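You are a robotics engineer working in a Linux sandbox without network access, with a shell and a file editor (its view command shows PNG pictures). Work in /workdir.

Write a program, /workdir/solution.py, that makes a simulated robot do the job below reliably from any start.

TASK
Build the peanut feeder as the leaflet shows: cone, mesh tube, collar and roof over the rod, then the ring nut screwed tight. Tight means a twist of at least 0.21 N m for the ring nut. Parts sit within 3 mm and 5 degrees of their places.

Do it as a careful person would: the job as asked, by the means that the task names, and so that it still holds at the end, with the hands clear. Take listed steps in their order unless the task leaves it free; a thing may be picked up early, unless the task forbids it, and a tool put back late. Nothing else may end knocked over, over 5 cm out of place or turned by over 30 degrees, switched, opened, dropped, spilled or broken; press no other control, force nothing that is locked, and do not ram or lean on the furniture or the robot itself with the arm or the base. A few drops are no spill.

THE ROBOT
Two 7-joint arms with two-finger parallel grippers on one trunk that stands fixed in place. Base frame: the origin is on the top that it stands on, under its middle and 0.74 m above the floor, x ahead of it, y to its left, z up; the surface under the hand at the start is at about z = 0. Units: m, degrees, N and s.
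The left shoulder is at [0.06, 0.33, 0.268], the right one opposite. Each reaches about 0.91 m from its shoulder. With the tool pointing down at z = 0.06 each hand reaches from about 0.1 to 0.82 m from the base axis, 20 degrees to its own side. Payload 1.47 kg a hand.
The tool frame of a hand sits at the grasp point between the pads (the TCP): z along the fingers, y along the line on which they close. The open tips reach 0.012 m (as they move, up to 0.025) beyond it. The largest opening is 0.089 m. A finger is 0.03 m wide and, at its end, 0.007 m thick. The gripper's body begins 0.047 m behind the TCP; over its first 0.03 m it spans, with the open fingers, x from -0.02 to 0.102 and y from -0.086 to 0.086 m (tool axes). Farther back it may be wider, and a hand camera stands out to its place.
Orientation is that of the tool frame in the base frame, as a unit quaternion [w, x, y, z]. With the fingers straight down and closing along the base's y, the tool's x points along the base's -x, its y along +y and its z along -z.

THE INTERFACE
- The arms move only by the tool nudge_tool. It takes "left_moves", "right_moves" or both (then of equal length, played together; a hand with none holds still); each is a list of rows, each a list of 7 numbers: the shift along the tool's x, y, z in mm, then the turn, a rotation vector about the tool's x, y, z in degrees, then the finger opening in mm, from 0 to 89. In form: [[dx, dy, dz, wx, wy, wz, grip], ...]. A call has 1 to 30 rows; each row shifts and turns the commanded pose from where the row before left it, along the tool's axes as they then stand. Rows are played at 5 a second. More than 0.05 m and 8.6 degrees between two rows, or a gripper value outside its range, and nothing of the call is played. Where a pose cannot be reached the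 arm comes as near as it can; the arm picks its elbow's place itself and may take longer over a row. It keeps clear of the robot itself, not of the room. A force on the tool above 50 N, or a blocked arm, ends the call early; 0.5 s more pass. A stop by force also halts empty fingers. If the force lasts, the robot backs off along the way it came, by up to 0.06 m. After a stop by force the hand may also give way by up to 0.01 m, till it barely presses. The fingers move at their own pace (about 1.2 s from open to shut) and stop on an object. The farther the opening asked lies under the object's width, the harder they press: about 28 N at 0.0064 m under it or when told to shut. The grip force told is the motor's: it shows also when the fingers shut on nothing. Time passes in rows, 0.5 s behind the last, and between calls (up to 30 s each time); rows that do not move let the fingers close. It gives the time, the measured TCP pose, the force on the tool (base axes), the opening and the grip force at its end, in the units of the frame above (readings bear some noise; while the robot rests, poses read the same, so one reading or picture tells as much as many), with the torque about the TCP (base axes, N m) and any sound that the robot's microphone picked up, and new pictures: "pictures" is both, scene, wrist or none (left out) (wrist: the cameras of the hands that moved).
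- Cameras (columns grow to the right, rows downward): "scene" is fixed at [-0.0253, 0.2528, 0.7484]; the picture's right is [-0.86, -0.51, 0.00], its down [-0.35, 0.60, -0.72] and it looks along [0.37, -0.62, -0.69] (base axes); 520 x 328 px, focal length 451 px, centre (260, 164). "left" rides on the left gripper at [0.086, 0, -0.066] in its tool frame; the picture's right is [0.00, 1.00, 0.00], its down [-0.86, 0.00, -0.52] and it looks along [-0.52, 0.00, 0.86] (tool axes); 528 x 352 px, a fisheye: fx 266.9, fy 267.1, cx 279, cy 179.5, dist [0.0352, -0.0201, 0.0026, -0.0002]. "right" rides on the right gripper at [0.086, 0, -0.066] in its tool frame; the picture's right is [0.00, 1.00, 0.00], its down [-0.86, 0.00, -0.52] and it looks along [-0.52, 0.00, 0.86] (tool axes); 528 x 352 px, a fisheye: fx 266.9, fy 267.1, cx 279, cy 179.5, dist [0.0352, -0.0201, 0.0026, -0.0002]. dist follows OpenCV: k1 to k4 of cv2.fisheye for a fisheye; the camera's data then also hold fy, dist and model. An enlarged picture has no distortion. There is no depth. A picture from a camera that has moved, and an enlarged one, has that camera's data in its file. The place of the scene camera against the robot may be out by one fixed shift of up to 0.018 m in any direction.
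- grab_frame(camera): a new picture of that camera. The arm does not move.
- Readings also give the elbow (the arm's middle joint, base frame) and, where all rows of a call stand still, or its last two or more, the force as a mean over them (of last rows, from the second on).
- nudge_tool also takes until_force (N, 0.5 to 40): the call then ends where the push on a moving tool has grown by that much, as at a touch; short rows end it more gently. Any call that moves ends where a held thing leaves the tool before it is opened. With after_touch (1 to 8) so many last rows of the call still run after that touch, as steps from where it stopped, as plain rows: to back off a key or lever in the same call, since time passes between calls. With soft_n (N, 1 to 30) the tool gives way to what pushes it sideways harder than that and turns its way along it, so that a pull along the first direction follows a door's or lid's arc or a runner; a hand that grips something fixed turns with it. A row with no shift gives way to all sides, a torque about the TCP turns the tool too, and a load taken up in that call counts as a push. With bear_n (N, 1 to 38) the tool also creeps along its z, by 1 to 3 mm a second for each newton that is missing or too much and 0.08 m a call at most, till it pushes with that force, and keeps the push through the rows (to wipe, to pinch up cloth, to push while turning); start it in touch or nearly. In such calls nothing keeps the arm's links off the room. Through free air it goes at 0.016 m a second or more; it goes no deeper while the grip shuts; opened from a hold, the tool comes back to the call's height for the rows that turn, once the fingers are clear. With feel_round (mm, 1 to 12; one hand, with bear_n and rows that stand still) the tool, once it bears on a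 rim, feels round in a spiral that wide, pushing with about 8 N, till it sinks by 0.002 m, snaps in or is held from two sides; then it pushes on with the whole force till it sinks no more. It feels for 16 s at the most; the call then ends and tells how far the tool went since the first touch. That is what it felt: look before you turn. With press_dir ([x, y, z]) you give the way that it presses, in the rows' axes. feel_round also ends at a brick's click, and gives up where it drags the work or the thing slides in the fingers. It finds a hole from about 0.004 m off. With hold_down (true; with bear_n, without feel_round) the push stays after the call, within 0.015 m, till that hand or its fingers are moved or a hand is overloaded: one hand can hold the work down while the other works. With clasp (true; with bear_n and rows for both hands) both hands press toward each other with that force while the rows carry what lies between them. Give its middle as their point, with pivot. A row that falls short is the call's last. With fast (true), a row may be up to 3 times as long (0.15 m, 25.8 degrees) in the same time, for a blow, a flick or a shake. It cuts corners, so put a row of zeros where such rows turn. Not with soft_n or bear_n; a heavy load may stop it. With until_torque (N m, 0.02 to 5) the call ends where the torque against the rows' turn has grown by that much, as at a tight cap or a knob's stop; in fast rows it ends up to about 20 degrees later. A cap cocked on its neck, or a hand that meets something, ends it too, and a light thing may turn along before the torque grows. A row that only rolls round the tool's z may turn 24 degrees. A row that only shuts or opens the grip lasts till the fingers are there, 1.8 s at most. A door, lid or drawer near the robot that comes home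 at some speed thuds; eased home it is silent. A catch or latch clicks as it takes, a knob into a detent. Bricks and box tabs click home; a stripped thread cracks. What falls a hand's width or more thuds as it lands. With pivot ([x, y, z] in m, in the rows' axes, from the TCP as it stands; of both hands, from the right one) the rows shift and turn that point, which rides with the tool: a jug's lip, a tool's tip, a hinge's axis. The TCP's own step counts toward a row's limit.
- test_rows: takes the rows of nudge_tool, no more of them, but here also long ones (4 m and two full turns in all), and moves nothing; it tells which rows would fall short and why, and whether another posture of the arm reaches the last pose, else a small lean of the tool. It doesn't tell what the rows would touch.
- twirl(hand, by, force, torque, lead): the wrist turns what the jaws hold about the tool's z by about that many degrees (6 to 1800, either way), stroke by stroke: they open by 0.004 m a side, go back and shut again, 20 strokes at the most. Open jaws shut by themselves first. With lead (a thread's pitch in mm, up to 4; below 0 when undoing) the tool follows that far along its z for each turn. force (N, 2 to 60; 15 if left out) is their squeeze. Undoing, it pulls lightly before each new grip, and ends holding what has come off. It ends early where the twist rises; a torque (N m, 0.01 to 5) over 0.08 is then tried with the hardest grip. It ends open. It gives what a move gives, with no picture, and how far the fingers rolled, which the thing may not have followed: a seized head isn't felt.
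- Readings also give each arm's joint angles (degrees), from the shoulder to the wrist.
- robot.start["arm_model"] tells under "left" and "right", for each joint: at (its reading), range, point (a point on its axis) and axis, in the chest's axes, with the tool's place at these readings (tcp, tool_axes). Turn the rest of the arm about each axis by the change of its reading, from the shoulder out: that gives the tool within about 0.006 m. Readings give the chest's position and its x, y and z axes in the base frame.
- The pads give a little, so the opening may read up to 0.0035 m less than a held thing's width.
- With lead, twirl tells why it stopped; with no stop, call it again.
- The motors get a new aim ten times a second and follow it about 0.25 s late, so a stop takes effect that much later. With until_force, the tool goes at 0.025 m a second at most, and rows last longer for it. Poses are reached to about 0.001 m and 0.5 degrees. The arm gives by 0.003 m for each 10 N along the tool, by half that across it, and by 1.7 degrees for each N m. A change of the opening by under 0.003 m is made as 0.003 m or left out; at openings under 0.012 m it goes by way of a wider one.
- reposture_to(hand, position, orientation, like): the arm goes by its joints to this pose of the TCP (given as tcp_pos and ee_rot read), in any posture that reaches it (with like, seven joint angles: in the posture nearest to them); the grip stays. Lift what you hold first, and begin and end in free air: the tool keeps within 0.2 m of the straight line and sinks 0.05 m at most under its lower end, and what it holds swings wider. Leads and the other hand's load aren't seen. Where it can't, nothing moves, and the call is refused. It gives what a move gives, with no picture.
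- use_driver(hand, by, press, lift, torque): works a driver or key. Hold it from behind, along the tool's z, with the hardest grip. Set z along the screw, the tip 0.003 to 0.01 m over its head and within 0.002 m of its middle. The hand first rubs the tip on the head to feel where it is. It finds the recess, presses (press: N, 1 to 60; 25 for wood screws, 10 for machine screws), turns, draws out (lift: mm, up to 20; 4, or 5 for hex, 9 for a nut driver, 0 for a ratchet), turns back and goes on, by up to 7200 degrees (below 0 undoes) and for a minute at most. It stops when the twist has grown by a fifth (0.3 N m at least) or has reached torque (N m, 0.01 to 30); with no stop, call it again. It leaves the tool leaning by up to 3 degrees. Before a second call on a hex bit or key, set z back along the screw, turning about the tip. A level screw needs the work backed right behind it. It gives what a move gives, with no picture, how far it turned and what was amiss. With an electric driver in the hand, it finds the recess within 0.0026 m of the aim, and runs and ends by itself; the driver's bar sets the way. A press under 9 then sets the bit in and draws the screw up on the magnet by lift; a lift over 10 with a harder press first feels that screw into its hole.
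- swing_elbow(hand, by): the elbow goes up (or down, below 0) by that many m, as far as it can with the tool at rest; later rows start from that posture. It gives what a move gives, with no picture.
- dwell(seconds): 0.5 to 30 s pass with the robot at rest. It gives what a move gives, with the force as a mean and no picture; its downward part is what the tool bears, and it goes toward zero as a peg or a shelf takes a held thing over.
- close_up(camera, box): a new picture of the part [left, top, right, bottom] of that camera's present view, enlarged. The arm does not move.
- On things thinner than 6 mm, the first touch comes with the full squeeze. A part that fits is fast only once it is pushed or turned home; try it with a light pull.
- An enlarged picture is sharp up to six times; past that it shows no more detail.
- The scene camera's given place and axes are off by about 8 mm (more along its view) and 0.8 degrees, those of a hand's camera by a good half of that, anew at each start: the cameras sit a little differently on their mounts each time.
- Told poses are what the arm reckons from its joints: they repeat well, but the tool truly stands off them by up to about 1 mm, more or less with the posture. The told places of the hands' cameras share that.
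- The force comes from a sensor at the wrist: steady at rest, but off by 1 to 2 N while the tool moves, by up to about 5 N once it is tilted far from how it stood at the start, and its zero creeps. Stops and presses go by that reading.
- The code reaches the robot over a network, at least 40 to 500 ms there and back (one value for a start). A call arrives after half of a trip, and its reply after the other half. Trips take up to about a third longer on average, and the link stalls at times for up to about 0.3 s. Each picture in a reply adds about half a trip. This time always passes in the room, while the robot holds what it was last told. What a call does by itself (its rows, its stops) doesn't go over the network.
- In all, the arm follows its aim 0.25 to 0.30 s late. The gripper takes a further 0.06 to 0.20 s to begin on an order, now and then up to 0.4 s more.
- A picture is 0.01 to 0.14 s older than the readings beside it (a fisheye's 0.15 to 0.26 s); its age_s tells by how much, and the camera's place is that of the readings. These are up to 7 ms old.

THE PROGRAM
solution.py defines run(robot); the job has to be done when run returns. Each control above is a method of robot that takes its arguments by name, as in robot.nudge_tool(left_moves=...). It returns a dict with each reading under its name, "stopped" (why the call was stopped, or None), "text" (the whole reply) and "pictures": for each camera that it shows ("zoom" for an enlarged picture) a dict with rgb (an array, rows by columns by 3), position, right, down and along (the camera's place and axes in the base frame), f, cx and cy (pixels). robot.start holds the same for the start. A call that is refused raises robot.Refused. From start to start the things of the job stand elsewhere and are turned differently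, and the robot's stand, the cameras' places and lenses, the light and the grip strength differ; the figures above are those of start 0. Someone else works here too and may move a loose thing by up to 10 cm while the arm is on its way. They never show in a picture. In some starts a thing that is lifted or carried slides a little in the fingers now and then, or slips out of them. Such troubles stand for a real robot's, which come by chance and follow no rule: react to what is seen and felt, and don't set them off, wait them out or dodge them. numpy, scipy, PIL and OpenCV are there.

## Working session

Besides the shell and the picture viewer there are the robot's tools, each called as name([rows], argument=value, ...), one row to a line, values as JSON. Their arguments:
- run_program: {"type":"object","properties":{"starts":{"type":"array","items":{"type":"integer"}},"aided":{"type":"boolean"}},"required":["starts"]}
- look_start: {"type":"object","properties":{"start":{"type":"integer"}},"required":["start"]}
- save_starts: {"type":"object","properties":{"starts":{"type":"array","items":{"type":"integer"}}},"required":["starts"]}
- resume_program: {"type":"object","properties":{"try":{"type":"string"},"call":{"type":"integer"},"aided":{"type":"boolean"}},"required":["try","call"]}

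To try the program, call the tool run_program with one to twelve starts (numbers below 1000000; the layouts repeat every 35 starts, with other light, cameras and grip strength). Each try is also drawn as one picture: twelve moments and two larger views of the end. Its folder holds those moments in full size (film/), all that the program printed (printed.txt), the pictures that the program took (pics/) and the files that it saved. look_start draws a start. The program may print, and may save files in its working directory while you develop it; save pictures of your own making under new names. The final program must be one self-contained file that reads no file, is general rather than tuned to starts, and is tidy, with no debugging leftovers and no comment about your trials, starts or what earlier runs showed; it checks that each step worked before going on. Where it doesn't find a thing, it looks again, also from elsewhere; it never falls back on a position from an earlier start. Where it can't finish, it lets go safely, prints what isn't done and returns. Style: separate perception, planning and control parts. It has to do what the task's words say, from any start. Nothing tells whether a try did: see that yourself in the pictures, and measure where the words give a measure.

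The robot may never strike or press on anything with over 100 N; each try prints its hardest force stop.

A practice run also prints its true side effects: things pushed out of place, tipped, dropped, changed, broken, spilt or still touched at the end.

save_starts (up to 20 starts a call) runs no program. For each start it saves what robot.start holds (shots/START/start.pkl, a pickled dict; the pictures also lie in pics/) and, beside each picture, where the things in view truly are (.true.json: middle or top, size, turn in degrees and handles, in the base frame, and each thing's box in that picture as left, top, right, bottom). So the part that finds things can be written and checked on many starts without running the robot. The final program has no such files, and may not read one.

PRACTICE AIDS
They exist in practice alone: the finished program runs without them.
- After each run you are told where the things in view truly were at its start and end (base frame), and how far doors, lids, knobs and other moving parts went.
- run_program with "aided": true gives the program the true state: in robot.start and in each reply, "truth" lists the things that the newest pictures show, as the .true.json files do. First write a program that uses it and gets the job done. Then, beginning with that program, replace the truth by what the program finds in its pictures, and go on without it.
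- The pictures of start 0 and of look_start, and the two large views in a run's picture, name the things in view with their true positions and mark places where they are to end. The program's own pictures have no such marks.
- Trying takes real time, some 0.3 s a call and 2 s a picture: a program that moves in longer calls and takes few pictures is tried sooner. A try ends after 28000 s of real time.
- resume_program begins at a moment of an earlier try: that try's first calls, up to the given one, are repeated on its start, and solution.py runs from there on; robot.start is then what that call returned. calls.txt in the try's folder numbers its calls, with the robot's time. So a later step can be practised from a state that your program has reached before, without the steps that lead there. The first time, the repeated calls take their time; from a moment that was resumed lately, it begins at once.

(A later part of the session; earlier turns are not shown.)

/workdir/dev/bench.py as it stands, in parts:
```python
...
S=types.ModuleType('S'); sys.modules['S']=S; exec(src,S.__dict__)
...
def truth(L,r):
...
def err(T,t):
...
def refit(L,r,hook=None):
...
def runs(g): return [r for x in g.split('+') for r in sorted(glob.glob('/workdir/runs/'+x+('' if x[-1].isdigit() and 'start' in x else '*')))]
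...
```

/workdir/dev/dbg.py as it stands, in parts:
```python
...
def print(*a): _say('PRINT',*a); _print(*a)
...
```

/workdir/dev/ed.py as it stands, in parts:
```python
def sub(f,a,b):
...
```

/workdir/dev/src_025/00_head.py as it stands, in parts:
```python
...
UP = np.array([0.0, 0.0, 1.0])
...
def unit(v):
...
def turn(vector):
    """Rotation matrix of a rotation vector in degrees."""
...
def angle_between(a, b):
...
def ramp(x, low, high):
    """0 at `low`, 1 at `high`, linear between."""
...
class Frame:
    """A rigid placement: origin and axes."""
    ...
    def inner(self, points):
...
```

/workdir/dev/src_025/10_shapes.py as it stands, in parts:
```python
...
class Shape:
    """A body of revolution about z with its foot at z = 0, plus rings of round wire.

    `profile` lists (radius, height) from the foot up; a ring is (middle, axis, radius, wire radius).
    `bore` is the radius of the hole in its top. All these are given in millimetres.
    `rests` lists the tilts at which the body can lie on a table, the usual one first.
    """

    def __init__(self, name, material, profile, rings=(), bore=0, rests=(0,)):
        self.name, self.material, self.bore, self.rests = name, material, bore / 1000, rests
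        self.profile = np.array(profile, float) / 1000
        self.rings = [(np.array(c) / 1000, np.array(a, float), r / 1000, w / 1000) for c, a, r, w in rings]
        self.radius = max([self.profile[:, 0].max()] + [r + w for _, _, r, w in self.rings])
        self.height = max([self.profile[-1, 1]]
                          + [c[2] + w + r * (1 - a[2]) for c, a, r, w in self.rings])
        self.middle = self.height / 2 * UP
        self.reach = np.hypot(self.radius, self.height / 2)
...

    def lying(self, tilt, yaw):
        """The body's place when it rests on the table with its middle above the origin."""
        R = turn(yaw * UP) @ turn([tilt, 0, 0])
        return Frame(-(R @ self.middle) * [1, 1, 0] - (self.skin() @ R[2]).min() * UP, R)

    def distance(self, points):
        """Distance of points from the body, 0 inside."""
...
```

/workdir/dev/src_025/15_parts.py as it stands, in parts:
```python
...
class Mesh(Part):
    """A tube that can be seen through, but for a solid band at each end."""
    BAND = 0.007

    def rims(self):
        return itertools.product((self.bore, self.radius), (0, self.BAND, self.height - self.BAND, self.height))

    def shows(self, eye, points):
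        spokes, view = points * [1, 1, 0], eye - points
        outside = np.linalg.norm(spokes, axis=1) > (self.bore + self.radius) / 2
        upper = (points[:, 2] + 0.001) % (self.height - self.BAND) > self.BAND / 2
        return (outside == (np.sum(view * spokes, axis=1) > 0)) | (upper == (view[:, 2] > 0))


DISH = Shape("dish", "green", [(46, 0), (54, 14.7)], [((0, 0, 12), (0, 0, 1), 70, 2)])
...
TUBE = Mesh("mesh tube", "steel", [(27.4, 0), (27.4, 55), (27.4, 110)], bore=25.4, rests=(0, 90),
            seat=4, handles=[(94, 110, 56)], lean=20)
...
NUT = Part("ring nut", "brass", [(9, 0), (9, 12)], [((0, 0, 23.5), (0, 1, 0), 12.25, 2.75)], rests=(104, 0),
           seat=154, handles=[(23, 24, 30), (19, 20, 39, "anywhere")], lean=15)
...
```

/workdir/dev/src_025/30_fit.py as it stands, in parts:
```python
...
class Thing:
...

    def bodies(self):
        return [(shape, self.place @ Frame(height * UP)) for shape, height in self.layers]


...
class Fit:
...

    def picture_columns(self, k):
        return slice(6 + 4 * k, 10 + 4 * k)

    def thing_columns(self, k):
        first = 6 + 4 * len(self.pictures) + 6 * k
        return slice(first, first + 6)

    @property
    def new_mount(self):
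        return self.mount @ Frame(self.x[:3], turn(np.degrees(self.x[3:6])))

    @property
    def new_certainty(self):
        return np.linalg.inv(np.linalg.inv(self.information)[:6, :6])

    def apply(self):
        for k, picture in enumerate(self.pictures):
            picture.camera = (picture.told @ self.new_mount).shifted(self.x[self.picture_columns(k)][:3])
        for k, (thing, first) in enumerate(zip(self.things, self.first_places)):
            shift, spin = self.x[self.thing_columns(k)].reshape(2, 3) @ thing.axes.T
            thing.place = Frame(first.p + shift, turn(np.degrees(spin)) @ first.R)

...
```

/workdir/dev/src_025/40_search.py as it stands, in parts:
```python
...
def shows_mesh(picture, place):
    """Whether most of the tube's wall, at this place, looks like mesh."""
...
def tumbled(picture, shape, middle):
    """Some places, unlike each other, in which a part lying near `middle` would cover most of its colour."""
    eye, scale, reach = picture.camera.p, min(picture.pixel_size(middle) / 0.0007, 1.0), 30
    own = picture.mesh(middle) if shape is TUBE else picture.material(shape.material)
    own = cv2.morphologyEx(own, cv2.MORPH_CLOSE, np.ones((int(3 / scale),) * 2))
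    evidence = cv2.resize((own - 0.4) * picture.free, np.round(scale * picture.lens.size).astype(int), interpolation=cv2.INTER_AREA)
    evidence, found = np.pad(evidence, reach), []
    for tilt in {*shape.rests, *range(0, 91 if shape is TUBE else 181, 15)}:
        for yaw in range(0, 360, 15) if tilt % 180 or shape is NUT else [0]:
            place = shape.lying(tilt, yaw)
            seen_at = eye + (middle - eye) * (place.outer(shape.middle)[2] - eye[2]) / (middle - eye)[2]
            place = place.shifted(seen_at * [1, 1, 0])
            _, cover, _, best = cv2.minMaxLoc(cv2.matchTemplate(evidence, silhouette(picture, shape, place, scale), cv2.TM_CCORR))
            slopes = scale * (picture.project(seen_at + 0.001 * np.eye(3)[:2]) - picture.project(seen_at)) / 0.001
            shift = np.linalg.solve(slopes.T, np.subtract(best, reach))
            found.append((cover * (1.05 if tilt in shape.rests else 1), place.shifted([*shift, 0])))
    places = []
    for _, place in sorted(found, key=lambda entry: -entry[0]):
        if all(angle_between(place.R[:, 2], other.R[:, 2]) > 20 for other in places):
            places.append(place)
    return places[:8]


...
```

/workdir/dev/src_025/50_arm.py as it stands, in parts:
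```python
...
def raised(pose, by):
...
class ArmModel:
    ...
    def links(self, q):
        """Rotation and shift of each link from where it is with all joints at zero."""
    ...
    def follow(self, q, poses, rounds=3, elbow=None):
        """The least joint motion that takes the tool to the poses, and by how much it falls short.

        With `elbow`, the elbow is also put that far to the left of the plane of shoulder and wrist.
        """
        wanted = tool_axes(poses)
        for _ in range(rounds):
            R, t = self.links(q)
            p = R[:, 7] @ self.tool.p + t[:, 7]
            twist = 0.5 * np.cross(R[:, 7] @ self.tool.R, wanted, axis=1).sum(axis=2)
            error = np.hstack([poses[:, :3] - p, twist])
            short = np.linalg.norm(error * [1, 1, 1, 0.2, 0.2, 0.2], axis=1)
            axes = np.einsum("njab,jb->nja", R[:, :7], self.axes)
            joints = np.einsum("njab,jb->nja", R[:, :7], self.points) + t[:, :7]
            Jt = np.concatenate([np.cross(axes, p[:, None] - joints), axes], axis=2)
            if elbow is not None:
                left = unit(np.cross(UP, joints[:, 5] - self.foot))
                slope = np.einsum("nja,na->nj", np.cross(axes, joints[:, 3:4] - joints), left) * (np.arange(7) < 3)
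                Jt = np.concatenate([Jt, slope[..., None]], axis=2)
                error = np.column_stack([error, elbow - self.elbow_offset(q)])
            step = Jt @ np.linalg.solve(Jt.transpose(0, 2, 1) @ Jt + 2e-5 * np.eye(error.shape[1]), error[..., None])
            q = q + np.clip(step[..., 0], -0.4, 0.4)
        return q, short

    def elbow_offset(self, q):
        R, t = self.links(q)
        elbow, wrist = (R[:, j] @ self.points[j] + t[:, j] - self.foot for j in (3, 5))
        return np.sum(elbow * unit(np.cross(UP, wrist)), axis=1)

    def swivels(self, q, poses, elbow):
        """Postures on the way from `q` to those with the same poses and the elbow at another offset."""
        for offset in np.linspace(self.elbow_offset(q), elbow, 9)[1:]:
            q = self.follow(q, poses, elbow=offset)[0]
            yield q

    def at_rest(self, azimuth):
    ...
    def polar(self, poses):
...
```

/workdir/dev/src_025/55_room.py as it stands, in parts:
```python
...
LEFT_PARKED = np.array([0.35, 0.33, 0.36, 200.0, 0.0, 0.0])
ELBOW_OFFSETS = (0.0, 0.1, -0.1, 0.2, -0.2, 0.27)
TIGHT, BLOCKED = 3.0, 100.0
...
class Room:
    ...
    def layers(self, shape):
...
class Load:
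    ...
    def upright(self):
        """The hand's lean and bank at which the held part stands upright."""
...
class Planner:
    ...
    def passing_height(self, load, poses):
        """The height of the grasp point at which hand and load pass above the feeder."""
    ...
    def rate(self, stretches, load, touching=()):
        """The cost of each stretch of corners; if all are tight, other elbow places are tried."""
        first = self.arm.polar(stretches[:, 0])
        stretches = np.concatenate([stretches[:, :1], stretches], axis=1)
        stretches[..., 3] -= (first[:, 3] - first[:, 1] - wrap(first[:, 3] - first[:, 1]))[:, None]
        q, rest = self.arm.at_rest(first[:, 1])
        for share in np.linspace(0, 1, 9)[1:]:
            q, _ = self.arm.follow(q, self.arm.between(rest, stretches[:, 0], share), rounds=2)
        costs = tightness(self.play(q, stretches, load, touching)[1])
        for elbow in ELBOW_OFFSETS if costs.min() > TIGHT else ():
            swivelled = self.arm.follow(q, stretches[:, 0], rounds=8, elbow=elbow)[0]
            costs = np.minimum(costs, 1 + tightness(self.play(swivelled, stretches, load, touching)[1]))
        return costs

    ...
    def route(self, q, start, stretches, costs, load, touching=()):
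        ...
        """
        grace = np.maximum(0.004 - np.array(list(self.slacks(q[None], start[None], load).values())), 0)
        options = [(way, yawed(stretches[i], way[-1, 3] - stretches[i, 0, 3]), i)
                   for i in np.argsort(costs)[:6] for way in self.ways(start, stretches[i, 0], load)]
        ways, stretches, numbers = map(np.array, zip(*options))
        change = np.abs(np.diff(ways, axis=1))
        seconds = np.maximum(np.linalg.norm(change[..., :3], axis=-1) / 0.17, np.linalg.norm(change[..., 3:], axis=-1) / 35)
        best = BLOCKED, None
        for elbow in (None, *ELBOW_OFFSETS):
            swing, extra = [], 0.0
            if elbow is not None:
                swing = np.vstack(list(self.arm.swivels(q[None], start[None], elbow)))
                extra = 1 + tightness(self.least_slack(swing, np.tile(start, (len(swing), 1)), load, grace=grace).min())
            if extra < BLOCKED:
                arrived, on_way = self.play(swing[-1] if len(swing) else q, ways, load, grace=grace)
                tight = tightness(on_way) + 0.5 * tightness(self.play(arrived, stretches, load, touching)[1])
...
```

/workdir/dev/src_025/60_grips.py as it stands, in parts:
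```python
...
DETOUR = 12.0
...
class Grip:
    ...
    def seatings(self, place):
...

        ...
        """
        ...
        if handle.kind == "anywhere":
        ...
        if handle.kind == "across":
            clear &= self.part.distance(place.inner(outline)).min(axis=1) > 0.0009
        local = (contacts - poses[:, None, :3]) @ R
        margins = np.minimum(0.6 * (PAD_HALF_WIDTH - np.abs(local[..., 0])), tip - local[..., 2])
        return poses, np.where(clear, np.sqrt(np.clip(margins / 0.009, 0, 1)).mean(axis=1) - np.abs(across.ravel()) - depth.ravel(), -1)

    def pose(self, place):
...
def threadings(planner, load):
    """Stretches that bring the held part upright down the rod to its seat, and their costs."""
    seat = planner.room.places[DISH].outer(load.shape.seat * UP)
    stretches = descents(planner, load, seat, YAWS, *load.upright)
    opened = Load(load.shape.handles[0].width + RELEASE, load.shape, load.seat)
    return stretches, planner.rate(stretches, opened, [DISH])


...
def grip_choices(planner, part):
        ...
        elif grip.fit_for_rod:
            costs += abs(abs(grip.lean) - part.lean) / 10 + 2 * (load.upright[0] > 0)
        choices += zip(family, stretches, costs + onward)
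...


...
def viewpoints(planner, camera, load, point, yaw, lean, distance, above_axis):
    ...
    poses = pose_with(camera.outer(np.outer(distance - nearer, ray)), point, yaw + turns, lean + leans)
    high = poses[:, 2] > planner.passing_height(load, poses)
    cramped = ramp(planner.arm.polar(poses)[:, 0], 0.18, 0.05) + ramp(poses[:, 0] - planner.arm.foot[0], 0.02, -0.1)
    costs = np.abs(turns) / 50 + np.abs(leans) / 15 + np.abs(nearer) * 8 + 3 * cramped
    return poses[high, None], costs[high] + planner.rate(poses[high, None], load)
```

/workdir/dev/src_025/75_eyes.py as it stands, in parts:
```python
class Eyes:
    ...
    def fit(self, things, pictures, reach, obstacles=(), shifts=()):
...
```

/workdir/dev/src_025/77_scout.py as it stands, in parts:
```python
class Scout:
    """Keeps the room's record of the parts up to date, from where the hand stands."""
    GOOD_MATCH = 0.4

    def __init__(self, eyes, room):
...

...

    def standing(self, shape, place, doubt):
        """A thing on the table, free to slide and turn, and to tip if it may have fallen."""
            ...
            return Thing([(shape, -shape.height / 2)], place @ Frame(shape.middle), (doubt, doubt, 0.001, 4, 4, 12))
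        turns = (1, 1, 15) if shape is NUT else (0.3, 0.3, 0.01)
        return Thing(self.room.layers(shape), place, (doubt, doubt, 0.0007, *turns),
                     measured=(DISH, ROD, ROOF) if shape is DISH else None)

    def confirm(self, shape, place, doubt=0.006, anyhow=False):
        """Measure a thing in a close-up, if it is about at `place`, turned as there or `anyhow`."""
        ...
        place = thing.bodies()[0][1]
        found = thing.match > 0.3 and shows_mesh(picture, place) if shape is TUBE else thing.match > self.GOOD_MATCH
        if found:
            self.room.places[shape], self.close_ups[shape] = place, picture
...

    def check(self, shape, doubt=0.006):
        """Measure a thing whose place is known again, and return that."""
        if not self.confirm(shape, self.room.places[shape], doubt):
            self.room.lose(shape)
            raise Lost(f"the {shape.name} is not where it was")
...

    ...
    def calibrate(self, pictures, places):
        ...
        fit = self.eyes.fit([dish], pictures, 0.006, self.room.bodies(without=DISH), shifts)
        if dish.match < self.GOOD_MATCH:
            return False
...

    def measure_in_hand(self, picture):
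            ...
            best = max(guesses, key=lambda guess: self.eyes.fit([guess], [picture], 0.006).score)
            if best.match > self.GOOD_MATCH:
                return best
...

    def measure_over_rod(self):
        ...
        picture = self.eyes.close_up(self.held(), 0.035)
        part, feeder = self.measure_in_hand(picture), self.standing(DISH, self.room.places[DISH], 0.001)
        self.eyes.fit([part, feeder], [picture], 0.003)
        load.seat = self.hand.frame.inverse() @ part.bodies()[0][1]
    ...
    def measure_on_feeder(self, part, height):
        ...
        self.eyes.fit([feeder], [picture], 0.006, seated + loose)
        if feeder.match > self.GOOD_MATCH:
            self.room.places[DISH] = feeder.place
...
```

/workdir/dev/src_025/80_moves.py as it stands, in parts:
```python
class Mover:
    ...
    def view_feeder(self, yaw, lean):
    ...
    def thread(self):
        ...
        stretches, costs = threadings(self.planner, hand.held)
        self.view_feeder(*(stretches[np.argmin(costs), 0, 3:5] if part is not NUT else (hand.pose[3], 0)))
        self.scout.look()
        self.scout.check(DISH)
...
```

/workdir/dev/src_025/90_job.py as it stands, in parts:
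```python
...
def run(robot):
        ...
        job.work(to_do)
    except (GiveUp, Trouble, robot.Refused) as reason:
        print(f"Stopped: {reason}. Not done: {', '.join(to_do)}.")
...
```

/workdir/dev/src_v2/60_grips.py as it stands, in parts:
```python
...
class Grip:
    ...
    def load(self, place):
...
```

View /workdir/dev/a.png

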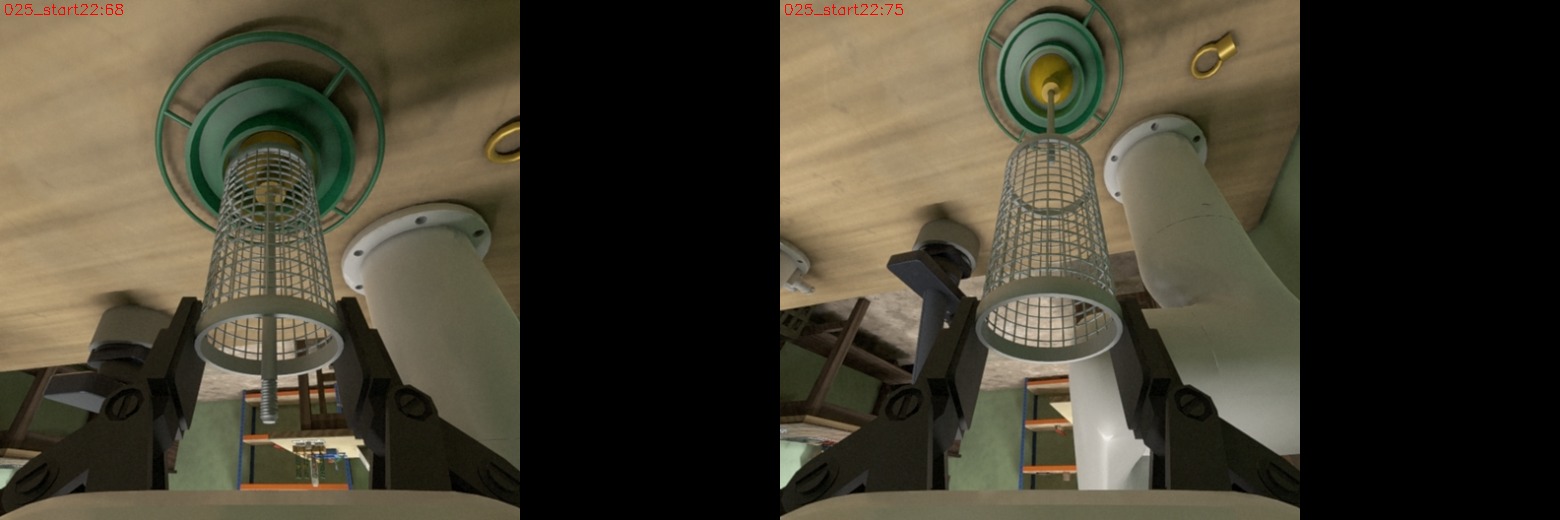

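```bash
cd /workdir && cat > /tmp/e.py <<'E'
from ed import sub
# elbow by swivel angle
sub('50_arm.py','''        With `elbow`, the elbow is also put that far to the left of the plane of shoulder and wrist.
''','''        With `elbow`, the elbow is also swung to that angle.
''')
sub('50_arm.py','''                left = unit(np.cross(UP, joints[:, 5] - self.foot))
                slope = np.einsum("nja,na->nj", np.cross(axes, joints[:, 3:4] - joints), left) * (np.arange(7) < 3)
                Jt = np.concatenate([Jt, slope[..., None]], axis=2)
                error = np.column_stack([error, elbow - self.elbow_offset(q)])
''','''                angle, onward = self.elbow(q)
                slope = np.einsum("nja,na->nj", np.cross(axes, joints[:, 3:4] - joints), unit(onward)) * (np.arange(7) < 3)
                Jt = np.concatenate([Jt, slope[..., None]], axis=2)
                error = np.column_stack([error, np.radians(elbow - angle) * np.linalg.norm(onward, axis=1)])
''')
sub('50_arm.py','''    def elbow_offset(self, q):
        R, t = self.links(q)
        elbow, wrist = (R[:, j] @ self.points[j] + t[:, j] - self.foot for j in (3, 5))
        return np.sum(elbow * unit(np.cross(UP, wrist)), axis=1)

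    def swivels(self, q, poses, elbow):
        """Postures on the way from `q` to those with the same poses and the elbow at another offset."""
        for offset in np.linspace(self.elbow_offset(q), elbow, 9)[1:]:
            q = self.follow(q, poses, elbow=offset)[0]
            yield q
''','''    def elbow(self, q):
        """How far the elbow has swung to the left about the line of shoulder and wrist, and its way on per radian."""
        R, t = self.links(q)
        elbow, wrist = (R[:, j] @ self.points[j] + t[:, j] - self.foot - self.shoulder_height * UP for j in (3, 5))
        left, onward = unit(np.cross(UP, wrist)), np.cross(elbow, unit(wrist))
        return np.degrees(np.arctan2(np.sum(elbow * left, axis=1), np.sum(onward * left, axis=1))), onward

    def swivels(self, q, poses, elbow):
        """Postures on the way from `q` to those with the same poses and the elbow at another angle."""
        for angle in np.linspace(self.elbow(q)[0], elbow, 9)[1:]:
            q = self.follow(q, poses, elbow=angle)[0]
            yield q
''')
sub('55_room.py','ELBOW_OFFSETS = (0.0, 0.1, -0.1, 0.2, -0.2, 0.27)','ELBOW_ANGLES = (0, 22, -22, 45, -45, 70, 95)')
sub('55_room.py','''        for elbow in ELBOW_OFFSETS if costs.min() > TIGHT else ():
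            swivelled = self.arm.follow(q, stretches[:, 0], rounds=8, elbow=elbow)[0]''','''        for elbow in ELBOW_ANGLES if costs.min() > TIGHT else ():
            swivelled = self.arm.follow(q, stretches[:, 0], rounds=8, elbow=elbow)[0]''')
sub('55_room.py','(None, *ELBOW_OFFSETS)','(None, *ELBOW_ANGLES)')
# viewpoints
sub('60_grips.py','''    high = poses[:, 2] > planner.passing_height(load, poses)
''','''    too_low = np.maximum(planner.passing_height(load, poses) - poses[:, 2], 0)
    poses = raised(poses, too_low)[:, None]
''')
sub('60_grips.py','''    cramped = ramp(planner.arm.polar(poses)[:, 0], 0.18, 0.05) + ramp(poses[:, 0] - planner.arm.foot[0], 0.02, -0.1)
    costs = np.abs(turns) / 50 + np.abs(leans) / 15 + np.abs(nearer) * 8 + 3 * cramped
    return poses[high, None], costs[high] + planner.rate(poses[high, None], load)''','''    cramped = ramp(planner.arm.polar(poses)[:, 0, 0], 0.18, 0.05) + ramp(poses[:, 0, 0] - planner.arm.foot[0], 0.02, -0.1)
    costs = np.abs(turns) / 50 + np.abs(leans) / 15 + np.abs(nearer) * 8 + 3 * cramped + 60 * too_low
    return poses, costs + planner.rate(poses, load)''')
sub('80_moves.py','''        self.view_feeder(*(stretches[np.argmin(costs), 0, 3:5] if part is not NUT else (hand.pose[3], 0)))
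''','''        yaw, lean = stretches[np.argmin(costs), 0, 3:5]
        self.view_feeder(*((yaw, lean) if abs(lean) < 55 else (hand.pose[3], 0)))
''')
sub('60_grips.py','''    """Stretches that bring the held part upright down the rod to its seat, and their costs."""''','''    """Stretches that bring the held part upright down the rod to its seat, and their costs.

    With the camera hanging under the hand, the rod cannot be seen.
    """''')
sub('60_grips.py','''    return stretches, planner.rate(stretches, opened, [DISH])''','''    return stretches, planner.rate(stretches, opened, [DISH]) + DETOUR * (load.upright[0] > 65)''')
sub('60_grips.py',' + 2 * (load.upright[0] > 0)','')
# the dish keeps to the table
sub('77_scout.py','''        turns = (1, 1, 15) if shape is NUT else (0.3, 0.3, 0.01)
''','''        turns = (1, 1, 15) if shape is NUT else (0.3, 0.3, 0.01)
        place = Frame(place.p * [1, 1, 0]) if shape is DISH else place
''')
sub('77_scout.py','''self.standing(DISH, self.room.places[DISH], 0.001)
        self.eyes.fit([part, feeder], [picture], 0.003)''','''self.standing(DISH, self.room.places[DISH], 0.002)
        self.eyes.fit([part, feeder], [picture], 0.005)''')
sub('90_job.py','except (GiveUp, Trouble, robot.Refused) as reason:','except Exception as reason:')
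E
PYTHONPATH=dev python3 /tmp/e.py && cd dev && cat > t_b.py <<'E'
from bench import *
def hook(r,things,pics):
    t=things[1]; t.place=S.Frame(t.place.p*[1,1,0]); t.doubt=(.002,.002,float(sys.argv[2]))+tuple(t.doubt[3:]); return .005
A=[];B=[]
for run in runs(sys.argv[1]):
    L,F=load(run)
    for r in F:
        if r['who']!='measure_over_rod': continue
        T=truth(L,r); o=[]
        for h in (None,hook):
            th=refit(L,r,h)[0]; e=err(T,th[0])[0]-err(T,th[1])[0]; o.append((e,th[1].match))
        A.append(o[0][0]);B.append(o[1][0])
        if max(np.abs(o[0][0]).max(),np.abs(o[1][0]).max())>1.3 or o[1][1]<.4: print(os.path.basename(run),r['idx'],th[0].layers[0][0].name,*['%s m%.2f'%(e.round(1),m) for e,m in o])
print(len(A),np.sqrt(np.nanmean(np.square(A),0)).round(2),np.sqrt(np.nanmean(np.square(B),0)).round(2))
E
export OMP_NUM_THREADS=1 OPENBLAS_NUM_THREADS=1; python3 t_b.py 024+025 0.0007 > /tmp/a.txt & python3 t_b.py 024+025 0.0003 > /tmp/b.txt; wait; cat /tmp/a.txt; tail -1 /tmp/b.txt; grep "\[68\]" ../runs/025_start22/dbg.txt | head -3; python3 - <<'E'
import pickle
F=pickle.load(open('/workdir/runs/025_start22/fits.pkl','rb'))
print([round(float(r['out'][0][1]),2) for r in F if r['idx']==68])
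E
```

```text
025_start1 118 roof [-0.3 -0.8 -0.4] m0.60 [-0.2 -1.3 -0.9] m0.59
025_start1 144 ring nut [ 0.  -1.7  2.3] m0.76 [ 0.  -1.1  1.4] m0.78
025_start1 149 ring nut [ 0.1 -2.3  2.2] m0.81 [-0.2 -1.9  1. ] m0.62
025_start1 155 ring nut [-0.4 -1.8  2.5] m0.78 [-0.4 -0.9  1.4] m0.83
025_start1 167 ring nut [ 0.  -1.5  2.1] m0.76 [ 0.2 -1.   1.2] m0.80
025_start1 173 ring nut [-0.2 -2.2  2.2] m0.82 [-0.  -1.7  1.4] m0.84
025_start1 178 ring nut [-0.4 -1.7  2.2] m0.87 [-0.3 -1.3  1.6] m0.88
025_start1 209 ring nut [ 0.4 -1.3  2.1] m0.78 [ 0.4 -0.8  1.8] m0.77
025_start1 215 ring nut [ 0.6 -2.   1.5] m0.75 [ 0.7 -1.6  1.3] m0.82
025_start1 220 ring nut [ 0.2 -2.   1.4] m0.84 [ 0.2 -1.5  1.3] m0.85
025_start3 76 mesh tube [1.6 0.3 0.6] m0.73 [2.1 0.4 0.2] m0.72
025_start3 99 collar [1.  0.5 0.3] m0.78 [1.6 1.2 0. ] m0.78
025_start3 152 ring nut [2.2 0.2 0.2] m0.00 [ 2.6  0.8 -0.4] m0.00
025_start3 159 ring nut [ 2.5 -0.4  0.5] m0.00 [ 2.8 -0.1  1.1] m0.00
025_start3 200 ring nut [3.1 2.9 2.3] m0.18 [2.4 0.7 2.3] m0.82
55 [0.8  1.01 1.  ] [0.85 0.85 0.8 ]
55 [0.8  1.01 1.  ] [0.85 0.85 0.8 ]
[68] PRINT Trying again to put on the mesh tube: the mesh tube does not show in the hand as it should.
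[0.46, 0.47, 0.36, 0.4, 0.4, 0.37, 0.46, 0.48, 0.07, 0.05, 0.04, 0.08, 0.02, 0.14, 0.14, 0.07, 0.1, 0.27, 0.46, 0.35, 0.11, 0.2, 0.11, 0.07, 0.15, 0.08, 0.14, 0.0, 0.0, 0.04, 0.04, 0.04, 0.06, 0.04, 0.01, 0.06, 0.08, 0.12, 0.34, 0.36, 0.19, 0.1, 0.23, 0.08, 0.08, 0.16, 0.1, 0.06, 0.0, 0.0]
```

```bash
cd /workdir && head -4 /tmp/b.txt; cat > /tmp/e.py <<'E'
from ed import sub
sub('10_shapes.py','''    `rests` lists the tilts at which the body can lie on a table, the usual one first.
    """
''','''    `rests` lists the tilts at which the body can lie on a table, the usual one first.
    """
    GOOD_MATCH = 0.4
''')
sub('10_shapes.py','''    def lying(self, tilt, yaw):
        """The body's place when it rests on the table with its middle above the origin."""
        R = turn(yaw * UP) @ turn([tilt, 0, 0])
''','''    def lying(self, tilt, yaw, roll=0):
        """The body's place when it rests on the table with its middle above the origin."""
        R = turn(yaw * UP) @ turn([tilt, 0, 0]) @ turn(roll * UP)
''')
sub('15_parts.py','''    BAND = 0.007
''','''    BAND, GOOD_MATCH = 0.007, 0.3
''')
sub('77_scout.py','''    GOOD_MATCH = 0.4
''','')
sub('77_scout.py','''        found = thing.match > 0.3 and shows_mesh(picture, place) if shape is TUBE else thing.match > self.GOOD_MATCH
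''','''        found = thing.matches and (shape is not TUBE or shows_mesh(picture, place))
''')
sub('77_scout.py','if dish.match < self.GOOD_MATCH:','if not dish.matches:')
sub('77_scout.py','if best.match > self.GOOD_MATCH:','if best.matches:')
sub('77_scout.py','if feeder.match > self.GOOD_MATCH:','if feeder.matches:')
sub('30_fit.py','''    def bodies(self):
        return [(shape, self.place @ Frame(height * UP)) for shape, height in self.layers]
''','''    @property
    def matches(self):
        return self.match > self.layers[0][0].GOOD_MATCH

    def bodies(self):
        return [(shape, self.place @ Frame(height * UP)) for shape, height in self.layers]
''')
sub('40_search.py','''    for tilt in {*shape.rests, *range(0, 91 if shape is TUBE else 181, 15)}:
        for yaw in range(0, 360, 15) if tilt % 180 or shape is NUT else [0]:
            place = shape.lying(tilt, yaw)
''','''    tilts = {*shape.rests, *range(0, 91 if shape is TUBE else 181, 15)}
    for tilt, roll in itertools.product(tilts, range(0, 180, 30) if shape is NUT else [0]):
        for yaw in range(0, 360, 15) if tilt % 180 else [0]:
            place = shape.lying(tilt, yaw, roll)
''')
sub('40_search.py','''(1.05 if tilt in shape.rests else 1)''','''(1.05 if tilt in shape.rests and tilt * roll == 0 else 1)''')
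sub('40_search.py','''        if all(angle_between(place.R[:, 2], other.R[:, 2]) > 20 for other in places):
            places.append(place)
    return places[:8]''','''        if all(angle_between(place.R[:, 2], other.R[:, 2]) > 20 or shape is NUT and abs(place.R[:, 0] @ other.R[:, 0]) < 0.7
               for other in places):
            places.append(place)
            if len(places) == 8:
                break
    return places''')
sub('77_scout.py','''        if not self.confirm(shape, self.room.places[shape], doubt):
''','''        place, upset = self.room.places[shape], shape in self.room.upset
        if not (self.confirm(shape, place, doubt) or upset and self.confirm(shape, place, doubt, anyhow=True)):
''')
E
PYTHONPATH=dev python3 /tmp/e.py; cat dev/t_tum.py; bash dev/sh.sh 025_start3 221 246 150 | grep -v "^ " | cut -c1-130
```

```text
025_start1 118 roof [-0.3 -0.8 -0.4] m0.60 [-0.2 -1.3 -1. ] m0.58
025_start1 144 ring nut [ 0.  -1.7  2.3] m0.76 [ 0.  -1.1  1.4] m0.78
025_start1 149 ring nut [ 0.1 -2.3  2.2] m0.81 [-0.1 -1.9  1. ] m0.61
025_start1 155 ring nut [-0.4 -1.8  2.5] m0.78 [-0.4 -0.8  1.4] m0.85
import sys; from bench import *
T=[]
for a in sys.argv[1:]:
    g,ids=a.split(':'); run=runs(g)[-1]; L,F=load(run); ids=[int(x) for x in ids.split(',')]
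    for r in {r['idx']:r for r in F if r['idx'] in ids}.values():
        things,pics,mount,obs=setup(L,r); sh,pl=things[0].bodies()[0]; t0=time.time()
        P=S.tumbled(pics[0],sh,pl.outer(sh.middle)); t1=time.time(); res=[]
        for p in P:
            th=S.Thing([(sh,-sh.height/2)],p@S.Frame(sh.middle),(.006,.006,.001,4,4,12)); f=S.Fit([th],pics,mount,r['cert'],obs).run(.006); res.append((f.score,th,p))
        tr=truth(L,r).get(TN[sh.name]); b=max(res,key=lambda x:x[0])
        print(a[:10],r['idx'],sh.name,'true tilt',tr and tr['tilt'],'err',err(truth(L,r),b[1])[0].round(1),'%.1f+%.1fs'%(t1-t0,time.time()-t1)); print('    ',' '.join('%d>%d:%.2f/%.2f'%(p.tilt,th.place.tilt,s,th.match) for s,th,p in res))
        S.Fit([b[1]],pics,mount,r['cert'],obs).run(.002); T.append(tile(r,[b[1]],pics,obs,400,g))
sheet(T)
[221] rise<pick<fetch 11 t 494.3 p [203.9,17.6,220.7] F [-0.4,0.1,0.1] Tz 0.0 w 0.0 STOP11 the held thing left the tool; the comma
[222] set_fingers<release<check_hold 1 t 495.5 p [203.8,17.6,220.5] F [-0.5,0.0,0.1] Tz -0.01 w 16.0 
[222] PRINT Trying again to put on the ring nut: the ring nut slipped out of the fingers.
[222] route to [196.0,-3.0,306.0,67.0,0.0,0.0] cost 0.0 min 0.0 slack 66 cpu 71
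[225] fit <lambda> ring nut [260.0,71.7,9.0] match 0.52 err [-0.6,-0.9,-1.3] tilt 96.7/96 yaw 176/179.0
[225] fit <lambda> ring nut [259.8,71.4,9.6] match 0.45 err [-1.0,-1.6,5.8] tilt 77.7/96 yaw 176/179.0
[225] fit <lambda> ring nut [250.1,73.8,8.7] match 0.38 err [-2.4,-1.1,1.1] tilt 88.9/96 yaw 151/179.0
[225] fit <lambda> ring nut [263.5,71.1,9.4] match 0.42 err [-0.2,-1.5,1.0] tilt 91.2/96 yaw -175/179.0
[225] fit <lambda> ring nut [260.1,73.7,8.4] match 0.44 err [-1.6,-1.0,9.5] tilt 62.2/96 yaw -179/179.0
[225] fit <lambda> ring nut [259.0,75.8,19.6] match 0.42 err [0.2,0.8,2.6] tilt 117.5/96 yaw 168/179.0
[225] fit <lambda> ring nut [260.3,75.0,7.5] match 0.37 err [-0.9,-0.2,9.4] tilt 59.4/96 yaw 176/179.0
[225] fit <lambda> ring nut [247.2,76.5,9.5] match 0.37 err [-2.8,-0.3,-1.0] tilt 97.4/96 yaw 141/179.0
[225] route to [259.0,53.0,196.0,86.0,-15.0,0.0] cost 0.4 min 0.4 slack 66 cpu 75
[228] go<pick<fetch 5 {uf10} t 510.3 p [261.2,86.2,76.7] F [-0.2,-0.3,0.4] Tz -0.01 w 42.8 
[229] fit <lambda> ring nut [260.7,71.9,8.2] match 0.58 err [-0.4,-0.7,-2.0] tilt 96.3/96 yaw 178/179.0
[230] go<pick<fetch 1 t 511.4 p [261.0,89.1,56.4] F [-0.3,-0.1,0.1] Tz -0.01 w 42.8 
[231] go<reach_in<pick 6 {uf8} t 513.3 p [262.3,98.3,32.3] F [-0.3,0.1,0.3] Tz 0.0 w 42.8 
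[232] reach_in<pick<fetch 11 {uf3} t 516.0 p [262.1,97.8,25.6] F [-0.3,-0.2,0.7] Tz 0.0 w 42.8 STOP10 the force on the tool change
[233] reach_in<pick<fetch 1 t 516.8 p [261.5,96.9,26.6] F [-0.7,0.0,0.0] Tz -0.01 w 42.8 
[234] set_fingers<pick<fetch 1 t 518.4 p [261.6,97.0,26.8] F [-0.9,0.3,1.0] Tz -0.03 w 5.6 
[235] set_fingers<pick<fetch 1 t 520.5 p [261.5,97.0,26.8] F [-0.4,-0.1,0.2] Tz -0.01 w 42.8 
[235] PRINT Trying again to put on the ring nut: the fingers missed the ring nut.
[236] rise<travel<view 9 t 523.0 p [260.7,89.5,195.1] F [-0.8,0.0,0.1] Tz -0.02 w 42.8 
[236] route to [250.0,67.0,247.0,64.0,0.0,0.0] cost 0.5 min 0.5 slack 51 cpu 76
[239] fit <lambda> ring nut [265.5,80.5,37.4] match 0.56 err [-0.8,-6.1,4.2] tilt 169.2/74 yaw -114/87.0
[239] fit <lambda> ring nut [262.9,80.7,37.5] match 0.43 err [3.4,-7.0,4.3] tilt 169.6/74 yaw 100/87.0
[239] fit <lambda> ring nut [261.9,77.7,0.0] match 0.32 err [-0.2,-10.0,5.5] tilt 2.9/74 yaw 93/87.0
[239] fit <lambda> ring nut [263.7,81.0,37.2] match 0.46 err [-2.3,-11.7,4.5] tilt 163.7/74 yaw -31/87.0
[239] fit <lambda> ring nut [263.9,82.6,33.6] match 0.32 err [3.3,-14.2,2.4] tilt 152.0/74 yaw 13/87.0
[239] fit <lambda> ring nut [260.1,71.7,4.0] match 0.34 err [4.0,-10.7,7.4] tilt 27.0/74 yaw 129/87.0
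[239] fit <lambda> ring nut [261.2,90.4,27.2] match 0.16 err [-4.2,-11.2,-0.6] tilt 134.8/74 yaw -11/87.0
[239] fit <lambda> ring nut [267.4,75.5,27.2] match 0.18 err [-5.1,-2.5,-0.6] tilt 134.9/74 yaw -137/87.0
[239] route to [217.0,3.0,196.0,239.0,25.0,0.0] cost 13.5 min 13.5 slack 41 cpu 80
[243] go<pick<fetch 5 {uf10} t 543.3 p [246.5,51.5,74.8] F [-0.4,0.4,0.3] Tz -0.04 w 42.8 
[244] fit <lambda> ring nut [262.5,86.2,37.4] match 0.13 err [-2.6,-6.8,4.7] tilt 163.8/74 yaw -29/87.0
[244] PRINT Trying again to put on the ring nut: the ring nut is not where it was.
[245] rise<travel<view 7 t 545.7 p [239.9,40.8,197.0] F [-0.5,0.1,0.2] Tz -0.03 w 42.8 
[245] route to [250.0,67.0,306.0,44.0,0.0,0.0] cost 0.4 min 0.2 slack 45 cpu 80
```

```bash
cd /workdir && cat > /tmp/e.py <<'E'
from ed import sub
sub('60_grips.py','''            clear &= self.part.distance(place.inner(outline)).min(axis=1) > 0.0009
''','''            clear &= self.part.distance(place.inner(outline)).min(axis=1) > 0.0009
            clear &= self.part is not NUT or abs(place.R[2, 0]) < 0.25
''')
E
PYTHONPATH=dev python3 /tmp/e.py; cd dev; export OMP_NUM_THREADS=1 OPENBLAS_NUM_THREADS=1; python3 t_tum.py 025_start3:184,225,239,244,249,254,259 
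```

```text
025_start3 184 ring nut true tilt 104 err [-1.3 -0.1  0. ] 3.1+0.7s
     104>103:0.59/0.92 45>43:0.38/0.72 89>98:0.32/0.67 75>73:0.20/0.40 104>96:0.26/0.55 45>43:0.21/0.38 89>98:0.31/0.66 119>104:0.48/0.91
025_start3 225 ring nut true tilt 96 err [-0.6 -0.9 -1.3] 3.6+0.6s
     104>96:0.25/0.52 75>77:0.22/0.45 89>88:0.21/0.39 89>91:0.22/0.43 59>62:0.19/0.44 119>117:0.20/0.42 59>58:0.18/0.38 104>100:0.16/0.33
025_start3 239 ring nut true tilt 74 err [-0.3 -0.6 -0.1] 2.6+0.6s
     75>74:0.60/0.95 135>136:0.32/0.65 45>44:0.19/0.51 104>102:0.26/0.47 165>164:0.19/0.49 165>166:0.19/0.50 29>30:0.20/0.45 29>27:0.17/0.35
025_start3 244 ring nut true tilt 74 err [-1.3 -1.8 -0.7] 2.2+0.8s
     75>74:0.54/0.65 29>27:0.23/0.36 29>28:0.08/0.19 45>44:0.31/0.45 29>28:0.13/0.22 89>86:0.24/0.44 75>73:0.26/0.31 59>61:0.09/0.18
025_start3 249 dish true tilt 0 err [-0.1 -3.2  9.9] 1.2+0.8s
     89>90:0.04/0.06 75>75:0.03/0.07 89>90:0.04/0.08 45>43:0.04/0.11 89>88:0.02/0.04 119>121:0.04/0.03 15>13:0.14/0.23 105>104:0.03/0.02
025_start3 254 ring nut true tilt 74 err [-1.4  0.1 -0.2] 2.1+0.8s
     75>74:0.70/0.94 104>105:0.29/0.56 89>89:0.38/0.55 89>91:0.19/0.35 119>122:0.12/0.29 105>106:0.33/0.54 59>69:0.42/0.77 75>74:0.26/0.36
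025_start3 259 ring nut true tilt 74 err [-0.1 -1.2 -0.1] 3.1+0.7s
     135>133:0.33/0.63 75>74:0.62/0.90 45>45:0.25/0.52 104>102:0.20/0.43 165>164:0.18/0.42 29>29:0.18/0.38 29>28:0.23/0.41 165>165:0.21/0.49
```

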